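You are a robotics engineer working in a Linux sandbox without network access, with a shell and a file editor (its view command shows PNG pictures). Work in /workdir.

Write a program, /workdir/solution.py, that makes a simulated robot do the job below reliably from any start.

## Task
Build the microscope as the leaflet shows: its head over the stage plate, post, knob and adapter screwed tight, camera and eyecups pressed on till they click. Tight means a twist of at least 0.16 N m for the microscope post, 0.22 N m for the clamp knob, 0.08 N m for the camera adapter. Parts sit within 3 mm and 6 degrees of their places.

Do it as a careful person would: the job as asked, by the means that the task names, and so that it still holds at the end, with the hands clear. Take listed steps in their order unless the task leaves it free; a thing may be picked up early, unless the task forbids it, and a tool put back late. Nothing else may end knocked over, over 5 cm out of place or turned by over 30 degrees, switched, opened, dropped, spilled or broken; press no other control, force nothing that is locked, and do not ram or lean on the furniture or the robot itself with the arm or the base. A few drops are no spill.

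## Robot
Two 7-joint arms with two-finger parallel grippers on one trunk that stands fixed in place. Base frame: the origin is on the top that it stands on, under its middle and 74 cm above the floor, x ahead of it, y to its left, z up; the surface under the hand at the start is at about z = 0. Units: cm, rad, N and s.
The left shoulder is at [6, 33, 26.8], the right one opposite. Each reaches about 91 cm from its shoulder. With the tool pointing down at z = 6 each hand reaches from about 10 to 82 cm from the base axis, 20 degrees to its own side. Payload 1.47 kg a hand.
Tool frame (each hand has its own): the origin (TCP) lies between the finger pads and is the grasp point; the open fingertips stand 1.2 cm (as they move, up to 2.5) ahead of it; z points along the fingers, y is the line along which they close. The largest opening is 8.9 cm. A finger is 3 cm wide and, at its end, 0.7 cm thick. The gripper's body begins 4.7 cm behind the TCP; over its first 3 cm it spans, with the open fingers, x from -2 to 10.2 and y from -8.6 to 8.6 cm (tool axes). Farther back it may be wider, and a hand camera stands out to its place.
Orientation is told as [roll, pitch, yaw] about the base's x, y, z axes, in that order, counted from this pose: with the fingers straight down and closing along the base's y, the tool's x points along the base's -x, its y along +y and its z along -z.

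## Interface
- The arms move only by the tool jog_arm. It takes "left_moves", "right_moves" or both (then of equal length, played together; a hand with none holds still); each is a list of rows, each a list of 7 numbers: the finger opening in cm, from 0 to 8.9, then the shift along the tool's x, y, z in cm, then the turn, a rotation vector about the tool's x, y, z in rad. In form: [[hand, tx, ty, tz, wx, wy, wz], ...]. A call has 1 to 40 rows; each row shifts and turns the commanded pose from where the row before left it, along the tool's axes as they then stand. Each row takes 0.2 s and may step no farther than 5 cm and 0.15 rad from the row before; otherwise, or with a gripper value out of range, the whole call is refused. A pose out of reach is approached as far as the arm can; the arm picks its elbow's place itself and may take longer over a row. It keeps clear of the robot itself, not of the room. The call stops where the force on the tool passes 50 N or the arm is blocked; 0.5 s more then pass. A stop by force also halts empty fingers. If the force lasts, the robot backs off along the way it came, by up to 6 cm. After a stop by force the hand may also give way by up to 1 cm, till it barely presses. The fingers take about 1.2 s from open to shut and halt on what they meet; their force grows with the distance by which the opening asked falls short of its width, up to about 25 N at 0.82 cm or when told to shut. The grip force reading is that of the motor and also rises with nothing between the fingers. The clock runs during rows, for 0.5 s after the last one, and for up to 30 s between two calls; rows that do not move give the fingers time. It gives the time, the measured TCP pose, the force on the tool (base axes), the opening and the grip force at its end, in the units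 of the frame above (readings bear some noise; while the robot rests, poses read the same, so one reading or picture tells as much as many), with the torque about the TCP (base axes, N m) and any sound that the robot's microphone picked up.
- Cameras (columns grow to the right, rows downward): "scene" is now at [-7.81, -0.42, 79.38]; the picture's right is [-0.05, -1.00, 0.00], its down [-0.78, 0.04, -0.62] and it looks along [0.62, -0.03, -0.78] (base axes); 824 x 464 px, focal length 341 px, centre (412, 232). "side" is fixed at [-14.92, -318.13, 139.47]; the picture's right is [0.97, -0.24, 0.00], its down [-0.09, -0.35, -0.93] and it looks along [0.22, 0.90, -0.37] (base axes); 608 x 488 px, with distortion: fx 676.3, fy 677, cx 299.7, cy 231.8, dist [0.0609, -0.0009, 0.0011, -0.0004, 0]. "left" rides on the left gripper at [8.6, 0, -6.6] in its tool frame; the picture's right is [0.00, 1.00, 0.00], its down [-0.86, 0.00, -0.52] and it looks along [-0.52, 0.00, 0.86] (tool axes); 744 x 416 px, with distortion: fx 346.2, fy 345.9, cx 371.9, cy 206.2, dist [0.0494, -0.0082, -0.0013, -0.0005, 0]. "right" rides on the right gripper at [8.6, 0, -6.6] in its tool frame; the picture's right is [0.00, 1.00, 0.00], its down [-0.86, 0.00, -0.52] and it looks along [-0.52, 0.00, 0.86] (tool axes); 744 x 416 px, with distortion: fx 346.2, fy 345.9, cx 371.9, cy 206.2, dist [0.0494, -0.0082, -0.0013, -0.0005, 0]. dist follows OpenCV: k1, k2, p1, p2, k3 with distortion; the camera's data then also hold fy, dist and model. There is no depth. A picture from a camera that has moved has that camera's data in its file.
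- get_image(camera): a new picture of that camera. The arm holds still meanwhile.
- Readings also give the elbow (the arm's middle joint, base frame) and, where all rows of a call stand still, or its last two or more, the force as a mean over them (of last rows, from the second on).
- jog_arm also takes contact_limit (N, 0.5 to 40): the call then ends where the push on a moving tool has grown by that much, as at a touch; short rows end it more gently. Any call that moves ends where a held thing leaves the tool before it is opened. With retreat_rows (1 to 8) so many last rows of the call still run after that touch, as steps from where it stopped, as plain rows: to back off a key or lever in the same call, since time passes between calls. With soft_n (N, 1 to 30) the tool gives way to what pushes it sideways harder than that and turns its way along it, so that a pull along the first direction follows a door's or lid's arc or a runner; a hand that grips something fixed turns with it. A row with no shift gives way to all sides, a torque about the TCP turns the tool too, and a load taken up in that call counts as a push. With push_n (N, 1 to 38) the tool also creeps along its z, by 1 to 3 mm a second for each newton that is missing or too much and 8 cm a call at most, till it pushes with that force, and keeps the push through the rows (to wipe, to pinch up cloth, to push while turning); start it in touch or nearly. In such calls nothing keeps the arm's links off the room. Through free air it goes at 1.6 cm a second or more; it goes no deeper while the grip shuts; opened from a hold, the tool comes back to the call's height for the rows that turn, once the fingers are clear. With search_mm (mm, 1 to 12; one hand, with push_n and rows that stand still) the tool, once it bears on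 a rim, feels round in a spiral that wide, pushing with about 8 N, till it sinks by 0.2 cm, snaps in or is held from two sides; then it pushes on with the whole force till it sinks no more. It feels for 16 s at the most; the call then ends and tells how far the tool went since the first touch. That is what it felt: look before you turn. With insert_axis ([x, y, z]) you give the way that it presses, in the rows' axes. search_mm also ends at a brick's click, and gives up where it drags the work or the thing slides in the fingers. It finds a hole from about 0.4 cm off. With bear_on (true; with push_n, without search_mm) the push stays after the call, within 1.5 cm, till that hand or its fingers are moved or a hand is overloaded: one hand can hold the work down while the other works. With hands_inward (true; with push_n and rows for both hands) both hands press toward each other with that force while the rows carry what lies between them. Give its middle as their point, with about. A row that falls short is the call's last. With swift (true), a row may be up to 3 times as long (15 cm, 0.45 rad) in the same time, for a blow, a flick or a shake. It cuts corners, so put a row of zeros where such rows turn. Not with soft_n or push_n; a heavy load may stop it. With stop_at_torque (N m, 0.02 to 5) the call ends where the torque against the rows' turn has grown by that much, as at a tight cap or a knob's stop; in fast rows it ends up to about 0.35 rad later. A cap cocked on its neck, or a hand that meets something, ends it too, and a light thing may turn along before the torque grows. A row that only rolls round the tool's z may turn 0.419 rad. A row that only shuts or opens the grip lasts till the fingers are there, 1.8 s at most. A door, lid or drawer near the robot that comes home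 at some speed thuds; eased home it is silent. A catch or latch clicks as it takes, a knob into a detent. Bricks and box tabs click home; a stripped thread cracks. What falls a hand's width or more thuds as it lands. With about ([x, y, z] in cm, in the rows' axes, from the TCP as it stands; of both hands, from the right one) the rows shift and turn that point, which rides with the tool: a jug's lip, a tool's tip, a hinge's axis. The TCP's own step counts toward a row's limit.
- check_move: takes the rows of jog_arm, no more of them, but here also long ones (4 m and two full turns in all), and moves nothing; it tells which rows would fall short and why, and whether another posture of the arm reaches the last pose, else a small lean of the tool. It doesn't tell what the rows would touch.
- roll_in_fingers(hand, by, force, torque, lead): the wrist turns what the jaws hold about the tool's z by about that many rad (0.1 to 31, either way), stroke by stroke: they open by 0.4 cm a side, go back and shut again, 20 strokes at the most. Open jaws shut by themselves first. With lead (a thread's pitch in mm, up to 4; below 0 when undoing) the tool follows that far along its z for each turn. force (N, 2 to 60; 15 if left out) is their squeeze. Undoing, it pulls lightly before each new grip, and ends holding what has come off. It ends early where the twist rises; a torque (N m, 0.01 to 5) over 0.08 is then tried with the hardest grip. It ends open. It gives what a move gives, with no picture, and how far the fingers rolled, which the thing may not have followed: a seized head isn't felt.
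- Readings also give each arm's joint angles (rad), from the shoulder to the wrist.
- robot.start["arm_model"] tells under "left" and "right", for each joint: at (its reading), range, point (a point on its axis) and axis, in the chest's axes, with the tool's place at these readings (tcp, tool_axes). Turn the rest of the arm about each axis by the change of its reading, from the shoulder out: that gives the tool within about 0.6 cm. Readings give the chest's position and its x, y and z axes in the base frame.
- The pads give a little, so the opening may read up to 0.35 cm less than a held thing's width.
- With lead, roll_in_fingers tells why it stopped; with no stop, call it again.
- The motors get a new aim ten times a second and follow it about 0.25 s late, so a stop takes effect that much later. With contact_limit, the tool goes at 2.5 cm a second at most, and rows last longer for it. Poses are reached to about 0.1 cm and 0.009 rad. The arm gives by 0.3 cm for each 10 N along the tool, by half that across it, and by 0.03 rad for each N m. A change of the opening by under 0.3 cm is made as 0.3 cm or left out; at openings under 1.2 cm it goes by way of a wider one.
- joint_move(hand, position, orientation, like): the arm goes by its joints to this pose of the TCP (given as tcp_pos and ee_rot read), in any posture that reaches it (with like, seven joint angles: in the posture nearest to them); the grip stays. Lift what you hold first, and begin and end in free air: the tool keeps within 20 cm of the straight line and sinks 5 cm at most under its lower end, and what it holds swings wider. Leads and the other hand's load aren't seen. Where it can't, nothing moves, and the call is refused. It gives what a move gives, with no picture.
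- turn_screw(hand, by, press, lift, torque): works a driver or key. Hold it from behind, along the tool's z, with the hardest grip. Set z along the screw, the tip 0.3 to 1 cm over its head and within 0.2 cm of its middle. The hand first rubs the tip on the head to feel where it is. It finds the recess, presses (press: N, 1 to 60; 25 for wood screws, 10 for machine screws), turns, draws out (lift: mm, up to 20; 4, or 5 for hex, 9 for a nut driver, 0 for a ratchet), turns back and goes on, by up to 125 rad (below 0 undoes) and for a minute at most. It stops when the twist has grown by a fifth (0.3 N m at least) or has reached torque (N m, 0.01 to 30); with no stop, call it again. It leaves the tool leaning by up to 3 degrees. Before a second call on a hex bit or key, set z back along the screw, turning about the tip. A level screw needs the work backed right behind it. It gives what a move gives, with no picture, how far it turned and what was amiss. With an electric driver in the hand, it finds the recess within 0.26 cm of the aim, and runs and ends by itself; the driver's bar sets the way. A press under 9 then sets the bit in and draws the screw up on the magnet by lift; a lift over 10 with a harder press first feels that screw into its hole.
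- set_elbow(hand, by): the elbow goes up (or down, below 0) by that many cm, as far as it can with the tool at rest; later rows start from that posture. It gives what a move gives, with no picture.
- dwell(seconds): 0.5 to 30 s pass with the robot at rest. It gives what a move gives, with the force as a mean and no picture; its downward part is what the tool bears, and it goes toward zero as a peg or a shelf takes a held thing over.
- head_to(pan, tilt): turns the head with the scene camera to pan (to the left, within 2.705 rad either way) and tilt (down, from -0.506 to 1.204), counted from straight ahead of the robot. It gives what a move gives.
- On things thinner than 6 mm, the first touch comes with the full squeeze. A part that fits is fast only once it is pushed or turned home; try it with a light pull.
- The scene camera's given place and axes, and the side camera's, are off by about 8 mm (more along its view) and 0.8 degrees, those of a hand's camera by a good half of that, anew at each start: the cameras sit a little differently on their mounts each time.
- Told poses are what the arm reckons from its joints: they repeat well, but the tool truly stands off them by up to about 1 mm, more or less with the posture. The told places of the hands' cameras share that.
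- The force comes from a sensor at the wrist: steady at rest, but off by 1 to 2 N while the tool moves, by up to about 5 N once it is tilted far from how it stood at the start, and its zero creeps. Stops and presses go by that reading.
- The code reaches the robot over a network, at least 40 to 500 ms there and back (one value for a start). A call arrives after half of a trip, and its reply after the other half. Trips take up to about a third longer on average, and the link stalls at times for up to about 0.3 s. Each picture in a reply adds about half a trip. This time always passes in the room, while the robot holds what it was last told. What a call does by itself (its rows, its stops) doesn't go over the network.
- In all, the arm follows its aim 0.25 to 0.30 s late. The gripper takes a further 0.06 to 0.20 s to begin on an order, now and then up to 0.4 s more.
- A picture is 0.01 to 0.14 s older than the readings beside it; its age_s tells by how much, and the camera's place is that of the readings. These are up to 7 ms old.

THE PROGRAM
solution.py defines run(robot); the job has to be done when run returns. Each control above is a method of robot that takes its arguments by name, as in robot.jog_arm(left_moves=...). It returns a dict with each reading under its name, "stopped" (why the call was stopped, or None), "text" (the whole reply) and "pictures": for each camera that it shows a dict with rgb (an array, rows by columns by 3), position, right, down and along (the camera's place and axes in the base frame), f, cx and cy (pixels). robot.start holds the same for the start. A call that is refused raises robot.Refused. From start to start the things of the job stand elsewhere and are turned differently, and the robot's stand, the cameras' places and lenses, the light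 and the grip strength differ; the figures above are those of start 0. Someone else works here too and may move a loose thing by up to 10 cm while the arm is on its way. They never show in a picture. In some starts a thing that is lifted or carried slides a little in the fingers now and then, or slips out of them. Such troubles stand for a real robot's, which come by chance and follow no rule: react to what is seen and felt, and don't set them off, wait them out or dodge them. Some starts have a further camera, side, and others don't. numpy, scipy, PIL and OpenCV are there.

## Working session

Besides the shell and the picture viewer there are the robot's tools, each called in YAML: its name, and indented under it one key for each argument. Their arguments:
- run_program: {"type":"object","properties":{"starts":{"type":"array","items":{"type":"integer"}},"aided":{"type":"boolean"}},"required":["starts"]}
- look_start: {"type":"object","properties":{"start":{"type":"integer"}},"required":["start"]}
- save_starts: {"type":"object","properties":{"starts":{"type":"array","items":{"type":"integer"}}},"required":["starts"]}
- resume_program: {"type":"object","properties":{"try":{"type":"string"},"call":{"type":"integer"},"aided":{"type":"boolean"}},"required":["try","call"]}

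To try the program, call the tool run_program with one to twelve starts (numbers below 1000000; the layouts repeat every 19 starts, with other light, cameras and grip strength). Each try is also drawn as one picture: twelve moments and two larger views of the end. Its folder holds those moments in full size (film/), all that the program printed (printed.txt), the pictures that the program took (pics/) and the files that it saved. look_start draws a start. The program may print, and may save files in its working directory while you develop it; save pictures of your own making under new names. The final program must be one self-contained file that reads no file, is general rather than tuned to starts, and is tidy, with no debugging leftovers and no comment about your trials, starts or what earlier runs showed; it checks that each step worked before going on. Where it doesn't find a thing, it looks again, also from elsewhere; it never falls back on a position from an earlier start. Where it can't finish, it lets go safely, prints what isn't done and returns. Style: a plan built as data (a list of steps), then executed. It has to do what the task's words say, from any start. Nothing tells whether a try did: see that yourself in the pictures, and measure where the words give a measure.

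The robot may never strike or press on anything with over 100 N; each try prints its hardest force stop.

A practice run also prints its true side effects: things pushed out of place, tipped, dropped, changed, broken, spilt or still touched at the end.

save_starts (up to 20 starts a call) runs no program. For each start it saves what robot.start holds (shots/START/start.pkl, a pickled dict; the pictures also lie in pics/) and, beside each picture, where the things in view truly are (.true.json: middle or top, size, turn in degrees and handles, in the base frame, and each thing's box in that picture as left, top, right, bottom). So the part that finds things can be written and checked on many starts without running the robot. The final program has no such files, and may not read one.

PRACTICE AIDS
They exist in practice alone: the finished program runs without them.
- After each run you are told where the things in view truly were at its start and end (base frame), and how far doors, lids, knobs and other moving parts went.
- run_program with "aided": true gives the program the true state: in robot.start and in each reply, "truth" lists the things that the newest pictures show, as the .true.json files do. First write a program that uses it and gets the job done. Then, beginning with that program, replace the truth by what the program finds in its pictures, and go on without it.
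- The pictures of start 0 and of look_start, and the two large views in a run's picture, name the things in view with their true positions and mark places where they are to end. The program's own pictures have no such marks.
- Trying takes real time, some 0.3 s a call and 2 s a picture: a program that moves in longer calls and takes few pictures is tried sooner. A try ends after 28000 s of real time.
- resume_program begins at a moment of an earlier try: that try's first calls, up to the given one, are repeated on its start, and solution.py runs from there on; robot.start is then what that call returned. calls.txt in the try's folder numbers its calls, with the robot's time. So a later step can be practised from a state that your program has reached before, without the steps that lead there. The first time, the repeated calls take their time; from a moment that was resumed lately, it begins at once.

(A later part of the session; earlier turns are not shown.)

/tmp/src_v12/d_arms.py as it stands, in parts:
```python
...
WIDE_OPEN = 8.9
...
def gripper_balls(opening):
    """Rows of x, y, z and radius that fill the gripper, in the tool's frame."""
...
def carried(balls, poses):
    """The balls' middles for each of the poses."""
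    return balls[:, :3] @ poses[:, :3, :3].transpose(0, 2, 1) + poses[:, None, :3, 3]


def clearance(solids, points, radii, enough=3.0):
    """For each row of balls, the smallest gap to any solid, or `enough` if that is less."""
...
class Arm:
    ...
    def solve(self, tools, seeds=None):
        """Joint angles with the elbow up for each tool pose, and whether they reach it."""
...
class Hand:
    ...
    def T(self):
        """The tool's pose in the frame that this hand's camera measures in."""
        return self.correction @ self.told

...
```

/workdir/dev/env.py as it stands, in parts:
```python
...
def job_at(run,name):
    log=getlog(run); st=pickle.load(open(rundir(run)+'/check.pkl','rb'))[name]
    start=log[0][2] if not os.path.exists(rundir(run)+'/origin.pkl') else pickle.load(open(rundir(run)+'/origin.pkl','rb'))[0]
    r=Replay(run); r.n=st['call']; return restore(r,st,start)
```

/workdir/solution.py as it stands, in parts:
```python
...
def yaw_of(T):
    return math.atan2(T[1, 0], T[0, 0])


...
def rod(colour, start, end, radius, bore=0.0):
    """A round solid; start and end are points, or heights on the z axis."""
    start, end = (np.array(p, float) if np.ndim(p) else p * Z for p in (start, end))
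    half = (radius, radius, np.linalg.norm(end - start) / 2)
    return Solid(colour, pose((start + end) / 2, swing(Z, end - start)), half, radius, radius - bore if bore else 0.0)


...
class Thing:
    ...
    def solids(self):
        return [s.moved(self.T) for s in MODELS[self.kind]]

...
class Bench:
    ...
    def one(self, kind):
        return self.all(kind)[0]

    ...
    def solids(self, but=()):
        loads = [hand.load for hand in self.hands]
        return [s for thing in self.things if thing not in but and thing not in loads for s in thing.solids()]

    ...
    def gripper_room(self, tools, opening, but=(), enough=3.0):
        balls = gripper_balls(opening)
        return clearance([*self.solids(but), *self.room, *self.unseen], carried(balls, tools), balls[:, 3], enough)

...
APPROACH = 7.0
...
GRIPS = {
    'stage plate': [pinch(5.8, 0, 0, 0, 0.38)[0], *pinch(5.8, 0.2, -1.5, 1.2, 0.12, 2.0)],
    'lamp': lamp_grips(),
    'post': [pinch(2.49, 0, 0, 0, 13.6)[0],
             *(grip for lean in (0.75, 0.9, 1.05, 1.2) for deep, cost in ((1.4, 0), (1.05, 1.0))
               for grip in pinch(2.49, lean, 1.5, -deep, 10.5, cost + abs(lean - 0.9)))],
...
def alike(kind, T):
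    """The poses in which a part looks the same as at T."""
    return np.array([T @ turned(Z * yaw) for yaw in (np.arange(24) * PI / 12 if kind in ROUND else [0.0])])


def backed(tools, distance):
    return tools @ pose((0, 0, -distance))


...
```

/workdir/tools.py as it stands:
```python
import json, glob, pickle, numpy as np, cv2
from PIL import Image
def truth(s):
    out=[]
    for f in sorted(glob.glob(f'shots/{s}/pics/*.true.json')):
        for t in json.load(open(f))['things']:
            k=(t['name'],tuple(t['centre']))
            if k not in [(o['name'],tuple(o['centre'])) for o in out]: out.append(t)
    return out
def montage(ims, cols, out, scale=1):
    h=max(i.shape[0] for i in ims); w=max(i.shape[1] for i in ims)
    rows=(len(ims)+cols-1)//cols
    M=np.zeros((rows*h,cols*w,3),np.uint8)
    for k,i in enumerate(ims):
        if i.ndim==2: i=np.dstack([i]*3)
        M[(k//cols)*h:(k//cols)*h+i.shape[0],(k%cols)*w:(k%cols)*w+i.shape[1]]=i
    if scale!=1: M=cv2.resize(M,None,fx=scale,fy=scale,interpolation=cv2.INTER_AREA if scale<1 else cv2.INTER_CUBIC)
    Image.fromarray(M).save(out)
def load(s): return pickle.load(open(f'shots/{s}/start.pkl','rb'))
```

```bash
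cd /workdir && python3 build.py && md5sum solution.py && cat runs/049_start148/notes.txt | head -60
cat > dev/t60.py <<'E'
from env import *
job=job_at('49_148','stage plate'); bench=job.bench
pl=bench.one('stage plate'); print(pl.T[:3,3]); lf=bench.one('leaflet'); print(lf.T, yaw_of(lf.T))
hand=job.hands[0]; arm=hand.arm
print('shoulder',arm.points[1],arm.limits)
for g in GRIPS['stage plate']:
    tools=alike('stage plate',pl.T)@g.T
    print('grip',g.cost)
    print(' groom',bench.gripper_room(tools,g.width,[pl]))
    print(' groom open',bench.gripper_room(tools,g.width+0.8,[pl]))
    for nm,tt in (('at',tools),('back',backed(tools,APPROACH))):
        q,reached=arm.solve(tt)
        print(' ',nm,'reached',reached.astype(int))
        moving, bulk = arm.links > 0, arm.bulk(q)
        print('  links',clearance([*bench.solids(),*bench.room],bulk[:,moving],arm.balls[moving,3],6.0))
        pedestal = rod('white', arm.points[1] * (1, 1, 0), arm.points[1] + 4 * Z, 9.0)
        balls = gripper_balls(WIDE_OPEN)
        print('  own',clearance([pedestal], carried(balls, arm.tools(q)), balls[:, 3], 6.0))
        print('  q',q[0],q[6])
E
python3 dev/t60.py; sed -n 150,175p src/d_arms.py
```

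```text
79f723d09ee9d7ca851f91da3f640309  solution.py
[13] calibrated left 3 [46.59  2.02] -0.01 0.69
[35] calibrated right 3 [46.42  2.01] -0.00 0.68
[46] found head [ 38.1  -24.17   0.74] 0.64
[46] found focus arm [ 36.06 -13.54   0.75] 0.56
[46] found sleeve [ 51.95 -13.56   0.57] 0.39
[46] found post [55.27 15.12  2.45] 0.47
[46] found camera [64.14 17.57  0.09] 0.63
[46] found knob [38.79 36.7   0.06] 0.70
[46] found stage plate [24.95 35.4   0.07] 0.75
[46] found eyepiece [43.01 21.44  0.86] 0.44
[46] found eyepiece [36.62 21.62  0.75] 0.39
[46] found adapter [61.39 27.1   0.73] 0.51
[46] found lamp [68.11 -9.84  0.56] 0.62
[46] found lamp [ 29.05 -21.49   0.82] 0.62
[46] found eyecup [49.7  21.49  0.81] 0.44
[46] found eyecup [56.5  21.49  0.79] 0.43
[46] == stage plate t 82.40
[46] leg knob -9.36 left 2 0.55 [36.3  39.58  0.4 ] False
[54] refit knob [-0.05 -0.06 -0.08] up [-0.    0.02  1.  ] 0.75
[54] leg knob -9.33 left 2 0.55 [36.3  39.58  0.4 ] False
[57] there knob [ 0.02 -0.01  0.01] 0.65
[57] refit knob [ 0.02 -0.04 -0.01] up [-0.02 -0.    1.  ] 0.71
[59] descent  [ 0.02 -0.   -0.05] [-0.2  0.3 -0.2]
[60] there knob [ 0.   -0.04  0.06] 0.47
[61] width 3.57 3.56 [-0.3  0.2 -0.3] 27.8
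[62] lifted None 3.57 [-0.1  0.2 -0.6]
[63] load fits 0.59 [0.58 0.58 0.56 0.5  0.34]
[63] load knob [-0.05  0.01 -0.07] [-0.   -0.01  0.  ] sight 0.03 0.59
[65] load fits 0.61 [0.61 0.61 0.6  0.55 0.51]
[65] load knob [ 0.03 -0.    0.04] [-0.   -0.02  0.  ] sight 0.12 0.61
[68] put down [ 0.1  -0.03 -0.35] [-0.5  0.1  2.5]
[70] leg stage plate 22.70 left 3 10.00 [57.69 37.96  3.3 ] False
[74] refit stage plate [-0.06 -0.12 -0.02] up [ 0.03 -0.02  1.  ] 0.79
[74] leg stage plate inf
[74] TROUBLE the fingers find no way to it None ['', '']
[74] leg stage plate inf
[78] refit stage plate [ 0.01 -0.01  0.03] up [ 0.03 -0.01  1.  ] 0.78
[78] leg stage plate inf
[78] TROUBLE the fingers find no way to it None ['', '']
[78] leg stage plate inf
[82] refit stage plate [ 0.01  0.   -0.  ] up [ 0.03 -0.01  1.  ] 0.79
[82] leg stage plate inf
[82] TROUBLE the fingers find no way to it None ['', '']
[24.95 35.4   0.07]
[[ 1.    0.01 -0.   19.09]
 [-0.01  1.    0.    6.74]
 [ 0.   -0.    1.    0.  ]
 [ 0.    0.    0.    1.  ]] -0.010082699676557165
shoulder [ 6.02 32.99 26.81] [[-3.05  3.05]
 [-2.02  2.06]
 [-3.05  3.05]
 [-0.05  3.16]
 [-3.05  3.05]
 [-1.66  3.11]
 [-3.05  3.05]]
grip 0.0
 groom [-0.27  0.3   0.28  0.27  0.27 -1.32 -0.73  0.28  0.29  0.31  0.34  0.36 -0.27  0.3   0.28  0.27  0.27  0.28  0.27  0.28  0.29  0.31  0.34  0.36]
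 groom open [-0.66  0.46  0.44  0.43  0.43 -1.32 -0.73  0.44  0.45  0.48  0.52  0.53 -0.66  0.46  0.44  0.43  0.43  0.44  0.43  0.44  0.45  0.48  0.52  0.53]
  at reached [0 0 0 0 0 0 0 0 0 0 0 0 0 0 0 0 0 0 0 0 0 0 0 0]
  links [1.22 1.22 1.22 1.21 1.21 1.21 1.21 1.21 1.21 1.21 1.21 1.21 1.21 1.21 1.21 1.21 1.21 1.21 1.21 1.21 1.21 1.21 1.21 1.22]
  own [6. 6. 6. 6. 6. 6. 6. 6. 6. 6. 6. 6. 6. 6. 6. 6. 6. 6. 6. 6. 6. 6. 6. 6.]
  q [-0.15 -7.37  0.    2.9   0.06  7.13  2.94] [-0.15 -7.37  0.    2.9   0.06  7.12 -1.78]
  back reached [0 0 0 0 0 0 0 0 0 0 0 0 0 0 0 0 0 0 0 0 0 0 0 0]
  links [1.63 1.63 1.63 1.63 1.63 1.63 1.63 1.63 1.63 1.62 1.62 1.62 1.62 1.62 1.62 1.62 1.62 1.62 1.63 1.63 1.63 1.63 1.63 1.63]
  own [0.25 0.17 1.14 2.88 4.99 3.37 2.41 2.34 3.2  4.75 5.   4.54 4.44 4.45 4.51 4.92 5.   3.36 2.39 2.33 3.18 4.73 3.15 1.33]
  q [-0.16 -1.37  0.    2.9   0.02  1.23  2.97] [-0.16 -1.37  0.    2.9   0.02  1.23 -1.74]
grip 2.0
 groom [ 0.2   0.17  0.13  0.11 -0.01 -1.06  0.05  0.08  0.09  0.12  0.15  0.16  0.12 -0.06  0.08  0.07 -0.3  -0.53 -0.57  0.12  0.15  0.19  0.23 -0.17]
 groom open [ 0.17  0.33  0.29  0.26 -0.01 -1.06  0.05  0.23  0.25  0.28  0.31  0.33 -0.13 -0.16  0.24  0.23 -0.3  -0.53 -0.57  0.28  0.32  0.36  0.4  -0.45]
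  at reached [0 0 0 0 0 0 0 0 0 0 0 0 0 0 0 0 0 0 0 0 0 0 0 0]
  links [  1.33   1.07   0.79   0.49   0.19  -0.1   -0.26  -5.21  -1.57  -1.19  -1.3  -10.81  -2.74  -0.3   -4.56  -9.98  -6.22   3.59  -4.04  -4.37   2.26   1.97   1.78   1.57]
  own [  6.     6.     6.     6.     6.     6.    -0.63  -9.46   6.     2.45   5.16  -9.73   3.69   6.   -11.47 -10.52  -6.11   3.73   6.    -8.11   6.     6.     6.     6.  ]
  q [-0.12 -0.46  0.    2.9  -0.01  0.67  3.02] [-0.41 -1.8   0.    2.9   0.22  1.49 -2.01]
  back reached [0 0 0 0 0 0 0 0 0 0 0 0 0 0 0 0 0 0 0 0 0 0 0 0]
  links [ 1.2   0.78  0.36 -0.02 -0.37 -0.62 -0.72 -0.5  -0.93 -9.21  4.47 -1.78  0.48  1.35  2.66  4.47 -5.55 -3.17  3.83  3.29  2.83  2.43  2.03  1.62]
  own [ 4.32  4.25  4.96  6.    6.    6.    6.    3.37 -1.1   2.48  6.    6.   -1.15 -1.92  6.    6.    1.86  1.32  2.38  5.9   6.    6.    6.    5.15]
  q [-0.12 -0.65  0.    2.9  -0.01  0.97  3.02] [-0.44 -1.01  0.    2.9   0.24  1.08 -2.14]
grip 2.0
 groom [ 0.2   0.17  0.13  0.11  0.08  0.07  0.07  0.08  0.09  0.12  0.15  0.16  0.12 -0.06  0.08  0.07  0.07 -0.51 -1.53  0.12  0.15  0.19  0.23 -0.17]
 groom open [ 0.17  0.33  0.29  0.26  0.24  0.23  0.22  0.23  0.25  0.28  0.31  0.33 -0.13 -0.16  0.24  0.23  0.22 -0.51 -1.53  0.28  0.32  0.36  0.4  -0.45]
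  at reached [0 0 0 0 0 0 0 0 0 0 0 0 0 0 0 0 0 0 0 0 0 0 0 0]
  links [  1.33   1.07   0.79   0.49   0.19  -0.1   -0.28  -5.15  -1.38  -1.19  -1.3  -11.36  -2.64  -0.27  -4.69  -9.98  -6.4    3.61  -4.05  -3.77   2.26   1.97   1.78   1.57]
  own [  6.     6.     6.     6.     6.     6.    -0.63  -9.53   6.     2.46   5.08  -9.41   3.85   6.   -11.49 -10.52  -6.12   3.25  -3.96  -8.09   6.     6.     6.     6.  ]
  q [-0.12 -0.46  0.    2.9  -0.01  0.66 -0.12] [-0.41 -1.81  0.    2.9   0.22  1.5   1.13]
  back reached [0 0 0 0 0 0 0 0 0 0 0 0 0 0 0 0 0 0 0 0 0 0 0 0]
  links [ 1.2   0.78  0.36 -0.03 -0.37 -0.63 -0.73 -0.5  -0.95 -9.21  4.47 -1.76  0.46  1.35  2.65  4.47 -5.56 -4.74  3.83  3.29  2.83  2.43  2.03  1.62]
  own [ 6.    6.    6.    6.    6.    6.    6.    3.37 -1.14  2.49  6.    6.   -3.32 -4.08  3.33  6.    1.86  1.68  2.39  5.91  6.    6.    6.    6.  ]
  q [-0.12 -0.65  0.    2.9  -0.01  0.97 -0.12] [-0.45 -1.01  0.    2.9   0.24  1.08  1.  ]
            points = np.einsum('nkij,kj->nki', frames[..., :3, :3], self.points) + frames[..., :3, 3]
            jacobian = np.concatenate([np.cross(axes, now[:, None, :3, 3] - points) / 20, axes], 2)
            jacobian[:, 2] = 0
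            miss = np.c_[(tools[busy, :3, 3] - now[:, :3, 3]) / 20,
                         spin_vector(tools[busy, :3, :3] @ now[:, :3, :3].transpose(0, 2, 1))]
            normal = jacobian.transpose(0, 2, 1) @ jacobian + 1e-3 * np.eye(6)
            step = (jacobian @ np.linalg.solve(normal, miss[..., None]))[..., 0]
            joints[busy] += step / np.maximum(1, np.abs(step).max(1, keepdims=True) / 0.5)
            joints[busy, 3] = np.clip(joints[busy, 3], 0.55, 2.9)
            error[busy] = np.linalg.norm(miss, axis=1)
            busy = busy[error[busy] > 2e-4]
            if not len(busy):
                break
        if seeds is None:
            joints[:, [4, 6]] = wrapped(joints[:, [4, 6]])
        within = ((joints > self.limits[:, 0] + 0.08) & (joints < self.limits[:, 1] - 0.08)).all(1)
        return joints, within & (error < 2e-3)


class Hand:
    """One arm's gripper and camera.

    `readings` is shared by both hands and holds the robot's latest reply; `bias` shifts what this arm reckons so that
    it agrees with the other arm; `berth` is the room that the arm takes up when it is parked.
    """
```

View /workdir/runs/049_start148/film.png

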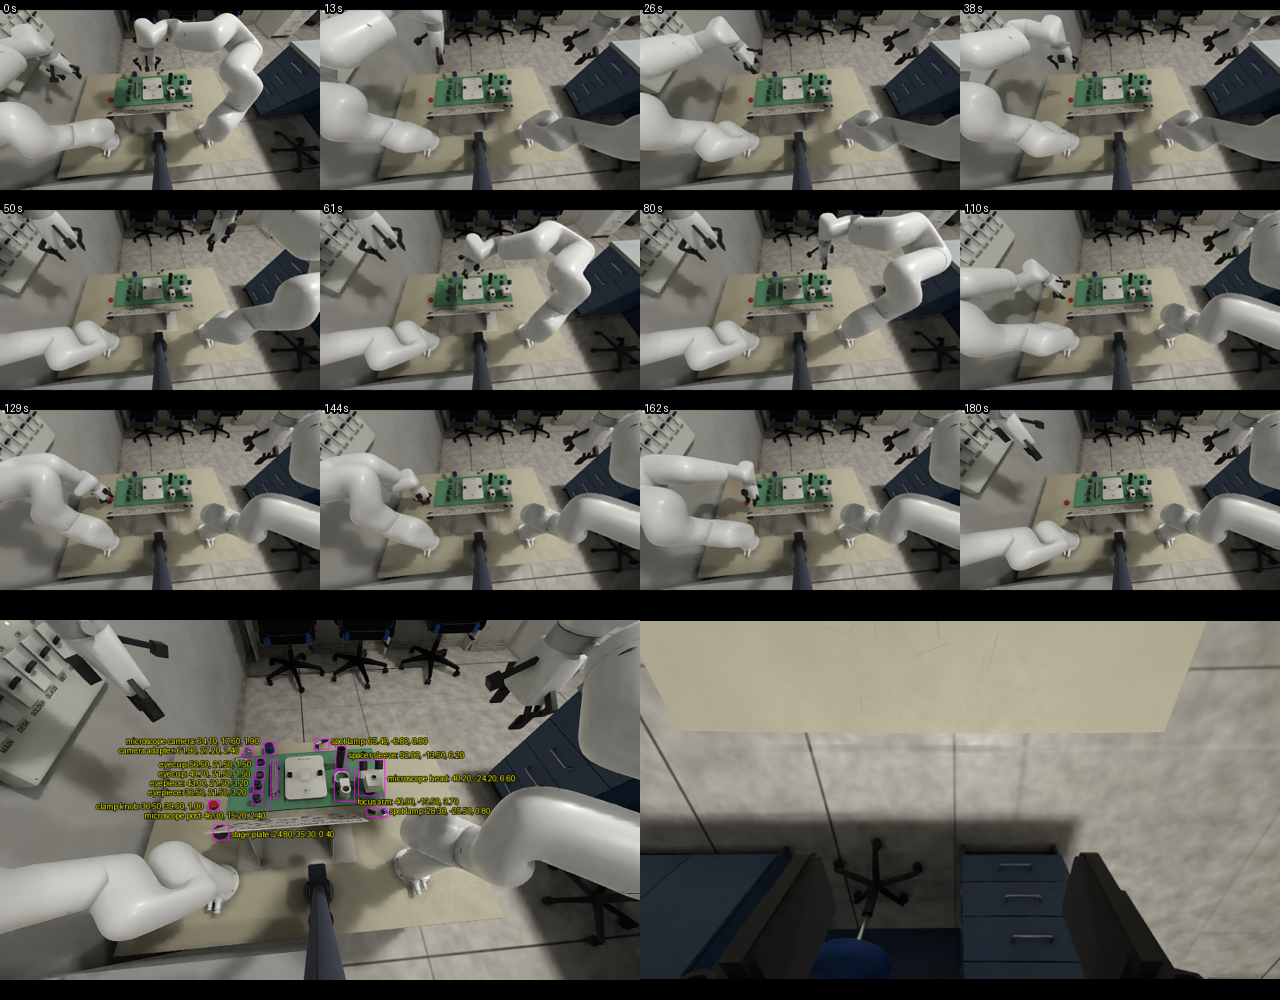

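```bash
cd /workdir && ls -d runs/*start{15,34,53,72,91,110,129} 2>/dev/null; head -60 runs/031_start72/notes.txt | cut -c1-160 | sed -n 8,60p; grep -n "2\.9" /tmp/src_v7/d_arms.py /tmp/src_v5/d_arms.py
```

```text
runs/008_start34
runs/028_start53
runs/031_start72
[36] found knob [38.65 36.81 -0.03] 0.73
[36] found stage plate [24.87 35.41  0.09] 0.78
[36] found eyepiece [43.04 21.55  0.79] 0.44
[36] found eyepiece [36.51 21.61  0.79] 0.36
[36] found adapter [61.32 27.32  0.64] 0.53
[36] found lamp [ 28.86 -21.12   0.57] 0.55
[36] found lamp [ 67.55 -10.1    0.61] 0.33
[36] found eyecup [56.55 21.65  0.74] 0.42
[36] found eyecup [49.84 21.53  0.5 ] 0.36
[36] == stage plate t 64.00
[36] leg stage plate 3.34 right 0 0.00 [47.14  2.07  2.3 ] True
[43] refit stage plate [-0.01 -0.07 -0.1 ] up [ 0.02 -0.02  1.  ] 0.63
[43] leg stage plate 3.64 right 0 0.00 [47.14  2.07  2.3 ] True
[47] there stage plate [ 0.07  0.04 -0.03] 0.47
[47] refit stage plate [0.07 0.05 0.03] up [-0.04 -0.    1.  ] 0.57
[49] descent  [ 0.01 -0.02 -0.01] [ 0.7 -0.2  0.1]
[50] there stage plate [-0.03 -0.02  0.02] 0.43
[51] width 5.80 5.80 [ 0.5 -0.2  0.4] 27.0
[52] lifted None 5.80 [ 0.3  0.1 -0.1]
[53] load fits 0.48 [0.49 0.49 0.48 0.48 0.48]
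[53] load stage plate [0.02 0.01 0.02] [-0.   -0.01  0.  ] sight 0.08 0.48
[56] load fits 0.67 [0.67 0.67 0.66 0.66 0.66]
[56] load stage plate [ 0.01 -0.    0.01] [-0. -0.  0.] sight 0.10 0.67
[57] == stage plate hover t 124.80
[58] load fits 0.48 [0.48 0.48 0.48 0.48 0.48]
[58] load stage plate [ 0.01 -0.    0.02] [-0.   -0.01  0.  ] sight 0.10 0.48
[58] sight [-0.01  0.04  0.01] 0.26
[58] sight [-0.02  0.04  0.01] 0.26
[59] above  [0.05 0.02 0.76] [ 0.7 -0.1  0. ] 5.80 
[61] press  [0.01 0.07 0.07] [-0.2 -0.5  2.8] 5.80 
[67] microscope [[ 0.02 -0.01  0.    0.02 -0.24 -0.88]] 0.58
[67] seated stage plate [-0.02 -0.   -0.08] [ 1.38 -0.42  0.  ] 0.61
[67] == left lamp t 136.90
[67] leg lamp 3.26 left 3 0.45 [47.25  8.46  2.3 ] True
[74] refit lamp [0.52 0.37 0.07] up [0.02 1.   0.03] 0.66
[74] leg lamp 3.07 left 3 0.45 [47.25  8.46  2.3 ] True
[79] there lamp [-0.01 -0.05  0.03] 0.55
[79] refit lamp [-0.02 -0.04  0.06] up [0.06 1.   0.03] 0.58
[81] descent  [-0.09  0.02 -0.06] [0.4 0.3 0.6]
[83] width 1.20 1.17 [0.5 0.5 1.1] 27.4
[84] lifted None 1.20 [0.3 0.1 0. ]
[85] load fits 0.46 [0.5  0.49 0.48 0.46 0.45]
[85] load lamp [ 0.03 -0.01  0.04] [-0. -0.  0.] sight -0.01 0.46
[88] load fits 0.48 [0.53 0.49 0.48 0.48 0.47]
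[88] load lamp [0.01 0.02 0.01] [ 0.   -0.01 -0.  ] sight -0.06 0.48
[89] == left lamp hover t 176.20
[90] load fits 0.51 [0.54 0.53 0.51 0.51 0.51]
[90] load lamp [ 0.   -0.02  0.  ] [-0. -0.  0.] sight -0.06 0.51
[90] sight [-0.07  0.03  0.02] 0.62
[90] sight [-0.1   0.03  0.01] 0.61
[91] above  [ 0.04 -0.03  1.77] [-0.1 -0.5 -0.3] 1.20 
[93] press  [ 0.01 -0.01  0.83] [ 0.  -0.3 -0.3] 1.20 
[94] press  [-0.   -0.01  0.38] [-0.4 -0.4 -0.5] 1.20 
/tmp/src_v7/d_arms.py:39:                  for x in np.linspace(-1.2, 1.2, 5) for back in (0.3, 0.9, 1.5, 2.2, 2.9, 3.5)]
/tmp/src_v7/d_arms.py:146:            joints[busy, 3] = np.clip(joints[busy, 3], 0.55, 2.9)
/tmp/src_v5/d_arms.py:35:                  for x in np.linspace(-1.2, 1.2, 5) for back in (0.3, 0.9, 1.5, 2.2, 2.9, 3.5)]
/tmp/src_v5/d_arms.py:142:            joints[busy, 3] = np.clip(joints[busy, 3], 0.55, 2.9)
```

```bash
cd /workdir && cat > dev/t61.py <<'E'
from env import *
mx=[]
for d in sorted(glob.glob('runs/*/log.pkl')):
    try: log=pickle.load(open(d,'rb'))
    except Exception as e: continue
    best=(0,)
    for i,(n,a,r) in enumerate(log):
        if isinstance(r,dict) and 'left_joint angles' in r:
            for s in ('left','right'):
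                q=r[s+'_joint angles']
                if q[3]>best[0]: best=(q[3],i,n,s,q,r[s+'_tcp_pos'])
    if best[0]>2.8: print(d,best)
E
python3 dev/t61.py
```

```text
Traceback (most recent call last):
  File "/workdir/dev/t61.py", line 7, in <module>
    for i,(n,a,r) in enumerate(log):
          ^^^^^^^
ValueError: too many values to unpack (expected 3)
```

```bash
cd /workdir && sed -n 175,295p src/d_arms.py; cat dev/mock.py; grep -n "def rod" -A12 src/a_geometry.py
```

```text
    def __init__(self, robot, side, readings):
        self.robot, self.side, self.readings = robot, side, readings
        self.arm = Arm(robot.start, side)
        self.outward = 1 if side == 'left' else -1
        self.mount, self.white = np.eye(4), np.full(3, 180.0)
        self.bias, self.correction = np.zeros(3), np.eye(4)
        self.opening, self.loose_opening = WIDE_OPEN, WIDE_OPEN
        self.load, self.grip, self.load_width, self.least_width = None, None, 0.0, 0.0
        self.sounds, self.berth = '', []

    def reading(self, name):
        return np.array(self.readings[f'{self.side}_{name}'], float)

    @property
    def joints(self):
        return self.reading('joint angles')

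    @property
    def width(self):
        return float(np.clip(self.reading('grip_width'), 0, WIDE_OPEN))

    @property
    def heard_click(self):
        return 'snap' in self.sounds or 'click' in self.sounds

    @property
    def told(self):
        return pose(self.reading('tcp_pos'), Rotation.from_euler('xyz', self.reading('ee_rot')).as_matrix() @ TOOL_DOWN)

    @property
    def T(self):
        """The tool's pose in the frame that this hand's camera measures in."""
        return self.correction @ self.told

    def call(self, control, **arguments):
        try:
            reply = getattr(self.robot, control)(**arguments)
        except self.robot.Refused as refusal:
            raise NoWay(f'{control} was refused: {refusal}') from refusal
        self.readings.update(reply)
        self.sounds += str(reply.get('heard', ''))
        return reply

    def check_load(self):
        """Shut fingers tell a loss by their width; with a gentle hold, the robot's word is needed."""
        gently_held_and_gone = self.opening > 0 and 'left the tool' in (self.readings['stopped'] or '')
        if self.load and (self.width < self.least_width or gently_held_and_gone):
            raise Trouble(f'the {self.load.kind} has slipped')

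    def look(self):
        picture = self.call('get_image', camera=self.side)['pictures'][self.side]
        view = View(picture, self.mount, self.white, self.bias)
        view.tool = view.told @ inverse(CAMERA_MOUNT)
        view.screens = [s.moved(view.tool) for s in finger_solids(self.width)]
        self.correction = view.tool @ inverse(self.told)
        return view

    def rows(self, way, stride=2.5, here=None):
        """The rows of jog_arm that take the tool straight through the poses of `way`."""
        rows, here = [], self.T if here is None else here
        for goal in way:
            distance, angle = gap(here, goal)
            count = max(1, math.ceil(max(distance / stride, angle / min(0.12, 0.1 * stride))))
            stops = [between(here, goal, k / count) for k in range(count + 1)]
            for a, b in zip(stops, stops[1:]):
                step = inverse(a) @ b
                rows.append([self.opening, *map(float, step[:3, 3]), *map(float, spin_vector(step[:3, :3]))])
            here = goal
        return rows

    def jog(self, rows, **options):
        """Plays rows; returns why they were stopped, or None."""
        for first in range(0, len(rows), 40):
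            stopped = self.call('jog_arm', **{f'{self.side}_moves': rows[first:first + 40]}, **options)['stopped']
            self.check_load()
            if stopped:
                return stopped
        return None

    def move(self, *way, stride=2.5, **options):
        return self.jog(self.rows(way, stride), **options)

    def still(self, count=1):
        return [[self.opening, 0, 0, 0, 0, 0, 0]] * count

    def press(self, direction, force, rows=3, **options):
        """Creeps along a direction of the base frame until the tool pushes with the force."""
        return self.jog(self.still(rows), push_n=force, insert_axis=(self.T[:3, :3].T @ direction).tolist(), **options)

    def ease(self, direction):
        """Takes a push back; until then the arm's aim lies deeper than the tool, which would bend its next move."""
        self.press(direction, 2, 7)

    def rub(self, force, radius):
        """Pushes down while the tool spirals out and in again, giving way to what holds it from the side."""
        way = [shifted(self.T, spin(Z * k * PI / 6) @ X * radius * math.sin(k * PI / 36)) for k in range(1, 37)]
        self.move(*way, push_n=force, insert_axis=(self.T[:3, :3].T @ -Z).tolist(), soft_n=2)

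    def set_opening(self, opening):
        if abs(opening - self.opening) > 0.05:
            self.opening = float(opening)
            self.jog(self.still())

    def swing_to(self, joints, splits=3):
        """Goes by the joints to a posture; a swing that is refused is made in two halves."""
        tool = self.arm.tools(joints)[0]
        angles = Rotation.from_matrix(tool[:3, :3] @ TOOL_DOWN).as_euler('xyz')
        self.correction = pose(self.bias)
        try:
            stopped = self.call('joint_move', hand=self.side, position=tool[:3, 3].tolist(),
                                orientation=angles.tolist(), like=[float(q) for q in joints])['stopped']
        except NoWay:
            if not splits:
                raise
            for posture in ((self.joints + joints) / 2, joints):
                self.swing_to(posture, splits - 1)
            return
        self.check_load()
        if stopped:
            raise Trouble(stopped)
# kinematic stand-in for the robot (no physics); pictures are blank
class Mock:
    class Refused(Exception): pass
    def __init__(s,start):
        s.start=start; s.st={k:v for k,v in start.items() if k not in('pictures',)}; s.arms={h:Arm(start,h) for h in('left','right')}; s.n=0; s.trace=[]
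    def _set(s,h,q):
        T=s.arms[h].tools(q)[0]; s.st[h+'_joint angles']=list(q); s.st[h+'_tcp_pos']=list(T[:3,3]); s.st[h+'_ee_rot']=list(Rotation.from_matrix(T[:3,:3]@TOOL_DOWN).as_euler('xyz'))
    def _rep(s,dt=1,stopped=None): s.n+=1; s.st['t']+=dt; return dict(s.st,stopped=stopped,text='')
    def joint_move(s,hand,position,orientation,like): s._set(hand,np.array(like)); return s._rep(2)
    def jog_arm(s,left_moves=None,right_moves=None,**k):
        for h,rows in(('left',left_moves),('right',right_moves)):
            if not rows: continue
            q=np.array(s.st[h+'_joint angles']); T=s.arms[h].tools(q)[0]
            for r in rows:
                T=T@pose(r[1:4],spin(r[4:])); qq,ok=s.arms[h].solve(T[None],q); q=qq[0]
                if not ok[0]: print('   MOCK: out of reach',h,T[:3,3],q)
            s._set(h,q); s.st[h+'_grip_width']=rows[-1][0]
        return s._rep(0.5+0.2*len(left_moves or right_moves))
    def get_image(s,camera):
        p=dict(s.start['pictures'][camera]); T=s.arms[camera].tools(np.array(s.st[camera+'_joint angles']))[0]@CAMERA_MOUNT
        p.update(position=T[:3,3],right=T[:3,0],down=T[:3,1],along=T[:3,2]); return dict(s._rep(0.1),pictures={camera:p})
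182:def rod(colour, start, end, radius, bore=0.0):
183-    """A round solid; start and end are points, or heights on the z axis."""
184-    start, end = (np.array(p, float) if np.ndim(p) else p * Z for p in (start, end))
185-    half = (radius, radius, np.linalg.norm(end - start) / 2)
186-    return Solid(colour, pose((start + end) / 2, swing(Z, end - start)), half, radius, radius - bore if bore else 0.0)
187-
188-
189-def bend(colour, *knots):
190-    """Smooth round solids through knots in the xz plane, each given as x, z and radius."""
191-    solids = []
192-    for (x0, z0, r0), (x1, z1, r1) in zip(knots, knots[1:]):
193-        shape = rod(colour, (x0, 0, z0), (x1, 0, z1), (r0 + r1) / 2)
194-        solids.append(Solid(colour, shape.T, shape.half, shape.corner, 0.0, (r1 - r0) / (2 * shape.half[2]), True))
```

```bash
cd /workdir && sed -n 1,140p src/i_lookout.py; cat dev/t28.py
```

```text
# ---------------------------------------------------------------- looking

SEEKING_ORDER = ('head', 'focus arm', 'sleeve', 'post', 'camera', 'knob', 'stage plate', 'eyepiece', 'eyepiece',
                 'adapter', 'lamp', 'lamp', 'eyecup', 'eyecup')
# How far a built part, with all on it, may have moved since it was seen: along and about its own axes.
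PLAY = {'base': (0.3, 0.3, 0.08, 0.005, 0.005, 0.03), 'focus arm': (0.06, 0.06, 0.04, 0.012, 0.012, 0.04),
        'head': (0.08, 0.08, 0.04, 0.012, 0.012, 0.08)}
# How a held part may have moved between the fingers, in the tool's axes.
SMALL_SLIDES = [np.eye(4), *(pose(s * 0.7 * axis) for s in (-1, 1) for axis in (X, Z)),
                *(turned(s * 0.15 * Y) for s in (-1, 1))]
LARGE_SLIDES = [*(pose((0.7 * x, 0, 0.7 * z)) for x in range(-3, 4) for z in range(5)),
                *(turned(s * angle * Y) for s in (-1, 1) for angle in (0.3, 0.45, 0.6, 0.8))]
# Each station of a sweep: x and y of its target on the mat, and the camera's distance, heading and dip.
FIRST_SWEEP = ((0, 24, 38, PI / 2, 1.3), (-12, 24, 36, PI, 1.2), (0, 26, 38, -PI / 2, 1.3), (10, 22, 34, 0, 1.15))
SECOND_SWEEP = ((-18, 8, 34, PI, 1.3), (-12, 32, 28, 2.4, 1.2), (8, 36, 28, 0.8, 1.2), (12, 10, 28, 0, 1.3))


class Lookout:
    """Takes the hand cameras to where they see well, and keeps the bench's poses up to date."""

    def __init__(self, bench):
        self.bench = bench

    def look_along(self, hand, target, distance, heading, dip):
        """A view from about the given direction, or None."""
        changes = [(turn, -rise) for turn in (0, 0.3, -0.3, 0.6, -0.6) for rise in (0, 0.1, 0.2)]
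        tools = [vantage(target, distance, heading + turn, dip + sink) for turn, sink in changes]
        index = self.bench.go_to_any(hand, tools, np.abs(changes) @ (6, 10))
        return None if index is None else hand.look()

    def look_at(self, hand, thing, earlier=(), distance=18.0):
        """A view of a thing from a free side, unlike the sides that the `earlier` eyes see it from."""
        middle, others = thing.middle(), self.bench.solids([thing])
        points = apply(thing.T, hull_points(thing.kind)[::9])
        distance += 0.5 * np.linalg.norm(np.ptp(points, axis=0))
        tools = [vantage(middle, distance + farther, heading, dip) for farther in (0, 7)
                 for heading in np.arange(12) * PI / 6 for dip in (0.6, 0.8, 1.0, 1.25)]
        costs = []
        for tool in tools:
            eye = (tool @ CAMERA_MOUNT)[:3, 3]
            hidden = first_hit(others, eye, unit(points - eye))[0] < np.linalg.norm(points - eye, axis=1) - 0.5
            alike_view = sum(ramp(angle_between(eye - middle, other - middle), 0.9, 0.2) for other in earlier)
            costs.append(8 * hidden.mean() + 4 * alike_view + 0.2 * np.linalg.norm(eye - middle))
        if self.bench.go_to_any(hand, tools, np.array(costs)) is None:
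            raise NoWay(f'the {hand.side} hand finds no view of the {thing.kind}')
        return hand.look()

    def look_twice(self, hand, thing):
        first = self.look_at(hand, thing)
        return [first, self.look_at(hand, thing, [first.eye])]

    def look_around(self, hand, target, distance):
        """Views of a place from above, from three sides; a far place is viewed from as near as the arm gets."""
        self.bench.give_way_to(hand)
        out = (target - hand.arm.points[1]) * (1, 1, 0)
        target = target - unit(out) * max(np.linalg.norm(out) - 60, 0)
        views = [self.look_along(hand, target, distance, heading * hand.outward, 1.3)
                 for heading in (-PI / 2, PI, PI / 2)]
        return [view for view in views if view]

    def sweep(self, hand, stations=FIRST_SWEEP):
        """Views of the hand's half of the bench."""
        side, mat = hand.outward, self.bench.one('mat').T
        views = [self.look_along(hand, apply(mat, (x, side * y + 2, 0)), distance, side * heading, dip)
                 for x, y, distance, heading, dip in stations]
        return [view for view in views if view]

    def sweep_all(self, first, stations):
        views = []
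        for hand in (first, self.bench.other(first)):
            self.bench.give_way_to(hand)
            views += self.sweep(hand, stations)
        return views

    def assume_base(self, base, berth=6.0):
        """Lays the bench out around the base; the parts, and the easel give or take `berth`, are not yet seen."""
        bench = self.bench
        base = pose((*base[:2, 3], MAT_TOP), spin(Z * yaw_of(base)))
        mat = shifted(base, -Z * MAT_TOP)
        bench.set_room(pose(mat[:3, 3]))
        bench.built['base'] = Thing('base', base, True)
        bench.things = [Thing('mat', mat), bench.built['base']]
        bench.unseen = [block('white', (-27, 24), (-42, 48), (0, 13), T=pose(mat[:3, 3])),
                        *(s.moved(pose((x, y, 0))) for x in (17.5, mat[0, 3] - 25) for y in (-berth, berth)
                          for s in MODELS['leaflet'])]

    def seek_base_from_above(self, picture):
        scene = View(picture)
        scene.set_white(white_of([scene]))
        self.assume_base(pose(seek_base([scene], (25, -45), (80, 45), 0.5)[1][:3, 3]))

    def park_both(self):
        """Takes the hands up and aside; for an arm that stands within the easel's berth, the berth is narrowed."""
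        bench, base = self.bench, self.bench.one('base').T
        for hand in bench.hands:
            for berth in (6, 4, 2, 0):
                self.assume_base(base, berth)
                with suppress(NoWay):
                    bench.park(hand)
                    break
        self.assume_base(base)

    def calibrate_on_base(self, hand):
        """Views of the base on which the hand's camera has been calibrated, and the base's pose in them."""
        bench = self.bench
        for distance in (28, 34, 25):
            base = bench.one('base').T
            views = self.look_around(hand, apply(base, 1.3 * Z), distance)
            base, strength = calibrate(hand, views, base) if len(views) > 1 else (base, 0.0)
            note('calibrated', hand.side, len(views), base[:2, 3], yaw_of(base), strength)
            if strength > 0.4:
                return views, base
            hand.mount = np.eye(4)
            bench.park(hand)
            self.seek_base_from_above(hand.call('get_image', camera='scene')['pictures']['scene'])
        raise Trouble('the base is not to be seen')

    def find_things(self, views):
        """The things that the views show, and whether all of them are seen well enough."""
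        bench, mat = self.bench, self.bench.one('mat').T
        chart = Chart(views, mat[:2, 3] + (-30, -42), mat[:2, 3] + (25, 50), 0.25, bench.ground)
        found = [find_leaflet(views, mat)]
        known = [bench.one('base'), Thing('fixtures', mat), Thing('leaflet', found[0][1])]
        for kind in SEEKING_ORDER:
            found.append(find_part(bench, chart, kind, known))
            known.append(Thing(kind, found[-1][1]))
            note('found', kind, known[-1].T[:3, 3], found[-1][0])
        return known[1:], min(strength for strength, _ in found) >= SEEN

    def survey(self, picture):
        """Finds the base, calibrates both hand cameras on it, and finds the leaflet and the parts."""
        bench, views, bases = self.bench, [], []
        self.seek_base_from_above(picture)
        self.park_both()
        for hand in bench.hands:
            base_views, base = self.calibrate_on_base(hand)
            bases.append(base)
            hand.bias = (bases[0] - base)[:3, 3]
            self.assume_base(bases[0])
# Monte Carlo: planning for fallen parts.  usage: t28.py seed0 seed1 [kind]
from env import *
from t8 import world
import time
def centre_of(kind):
    volumes = [s.half[2] * (np.prod(s.half[:2]) - np.prod(s.half[:2] - s.wall) * bool(s.wall)) for s in MODELS[kind]]
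    return np.average([s.T[:3, 3] for s in MODELS[kind]], 0, volumes)
def settle_on(bench,th):
    mid=th.middle(); lo=mid[:2]-13; g=np.stack(np.meshgrid(np.arange(130)*.2,np.arange(130)*.2,indexing='ij'),-1)+lo
    S=[s for s in bench.solids([th]) if s.T[2,3]-(np.abs(s.T[2,:3])@s.half)<4]
    d=first_hit(S,np.r_[mid[:2],1e4],unit(np.c_[g.reshape(-1,2)-mid[:2],np.full(130*130,-1e4)]))[0]
    H=np.where(np.isfinite(d),1e4-d,0).reshape(130,130); H=np.where(np.abs(H-0.58)<.03,0.7,H)
    balls=model_balls(th.kind); c=centre_of(th.kind); T=th.T
    tips=np.array([(a,b,0) for a in range(-3,4) for b in range(-3,4)])
    for step in (0.03,)*25+(0.008,)*3:
        m=pose(apply(T,c)); P=np.array([m@turned(step*v)@inverse(m)@T for v in tips]); p=carried(balls,P)
        ij=np.clip(((p[...,:2]-lo)/.2+.5).astype(int),0,129)
        lifts=(H[ij[...,0],ij[...,1]]-p[...,2]+balls[:,3]).max(1)+1e-4*np.abs(tips).sum(1)
        T=shifted(P[lifts.argmin()],Z*lifts.min())
        if lifts.argmin()==24 and step>0.01: pass
    return T
def scene(seed,kind=None):
    rng=np.random.default_rng(seed); steps=[s for s in PLAN if isinstance(s,Step)]
    while True:
        lay=int(rng.integers(19))
        if os.path.exists(f'dev/world{lay}.pkl'): break
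    bench=world(lay); bench.built={'base':bench.one('base')}
    k=rng.choice([i for i,s in enumerate(steps) if kind in (None,s.kind)])
    for s in steps[:k]:
        th=bench.loose(s.kind)[0]; th.T=bench.seat_of(s); th.built=True; bench.built[s.name]=th
    step=steps[k]; th=bench.loose(step.kind)[0]; home=th.middle()[:2]; seat=bench.seat_of(step)[:2,3]
    for _ in range(200):
        xy=home+rng.uniform(0,1)*(seat-home)+rng.normal(0,3,2)
        T=pose((*xy,0))@turned(Z*rng.uniform(0,2*PI))@(Rotation.random(random_state=rng).as_matrix() is not None and resting(th.kind,Rotation.random(random_state=rng).as_matrix()) if rng.random()<0.7 else usual_rests(th.kind)[0])
        th.T=T; th.T=settle_on(bench,th)
        if th.kind in (*ENDS_ALIKE,'lamp','post') and th.T[2,2]<-0.7:
            if th.kind in('lamp','post'): continue
            h=hull_points(th.kind)[:,2].max(); th.T=th.T@pose(h*Z,spin(X*PI))
        low=apply(th.T,hull_points(th.kind)); 
        if (low[:,2]-bench.ground(low[:,:2])).min()<0.25 and bench.load_room(th.kind,th.T[None],[th])[0]>-0.25: break
    return lay,bench,step,th
if __name__=='__main__':
  for seed in range(int(sys.argv[1]),int(sys.argv[2])):
    lay,bench,step,th=scene(seed,sys.argv[3] if len(sys.argv)>3 else None); t0=time.time()
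    line=f'{seed} L{lay} {step.name} {apply(inverse(bench.one("mat").T),th.middle()).round(1)} up {th.T[2,:3].round(1)}: '; goal=bench.seat_of(step)
    for k in range(7):
        w=next_leg(bench,[th],goal,goal[:3,2]*step.lead,step.join=='screw')
        if not np.isfinite(w.cost): line+='FAIL'; break
        if w.cost<0: line+=f'[{w.thing.kind}]'
        line+=f"{w.hand.side[0].upper()}{'s' if w.grip.cost>=SPARE_COST else ''}{w.cost:.0f}"
        if w.T is goal: break
        w.thing.T=w.T; line+='^' if w.in_seat else '>'
        if not w.in_seat and w.T[2,2]<0.99: w.thing.T=settle_on(bench,w.thing)
        elif not w.in_seat: w.thing.T=pose((*w.T[:2,3],float(bench.ground(w.T[:2,3]))),w.T[:3,:3])
    else: line+='LOOP'
    print(line,'%.0fs'%(time.time()-t0),flush=True)
```

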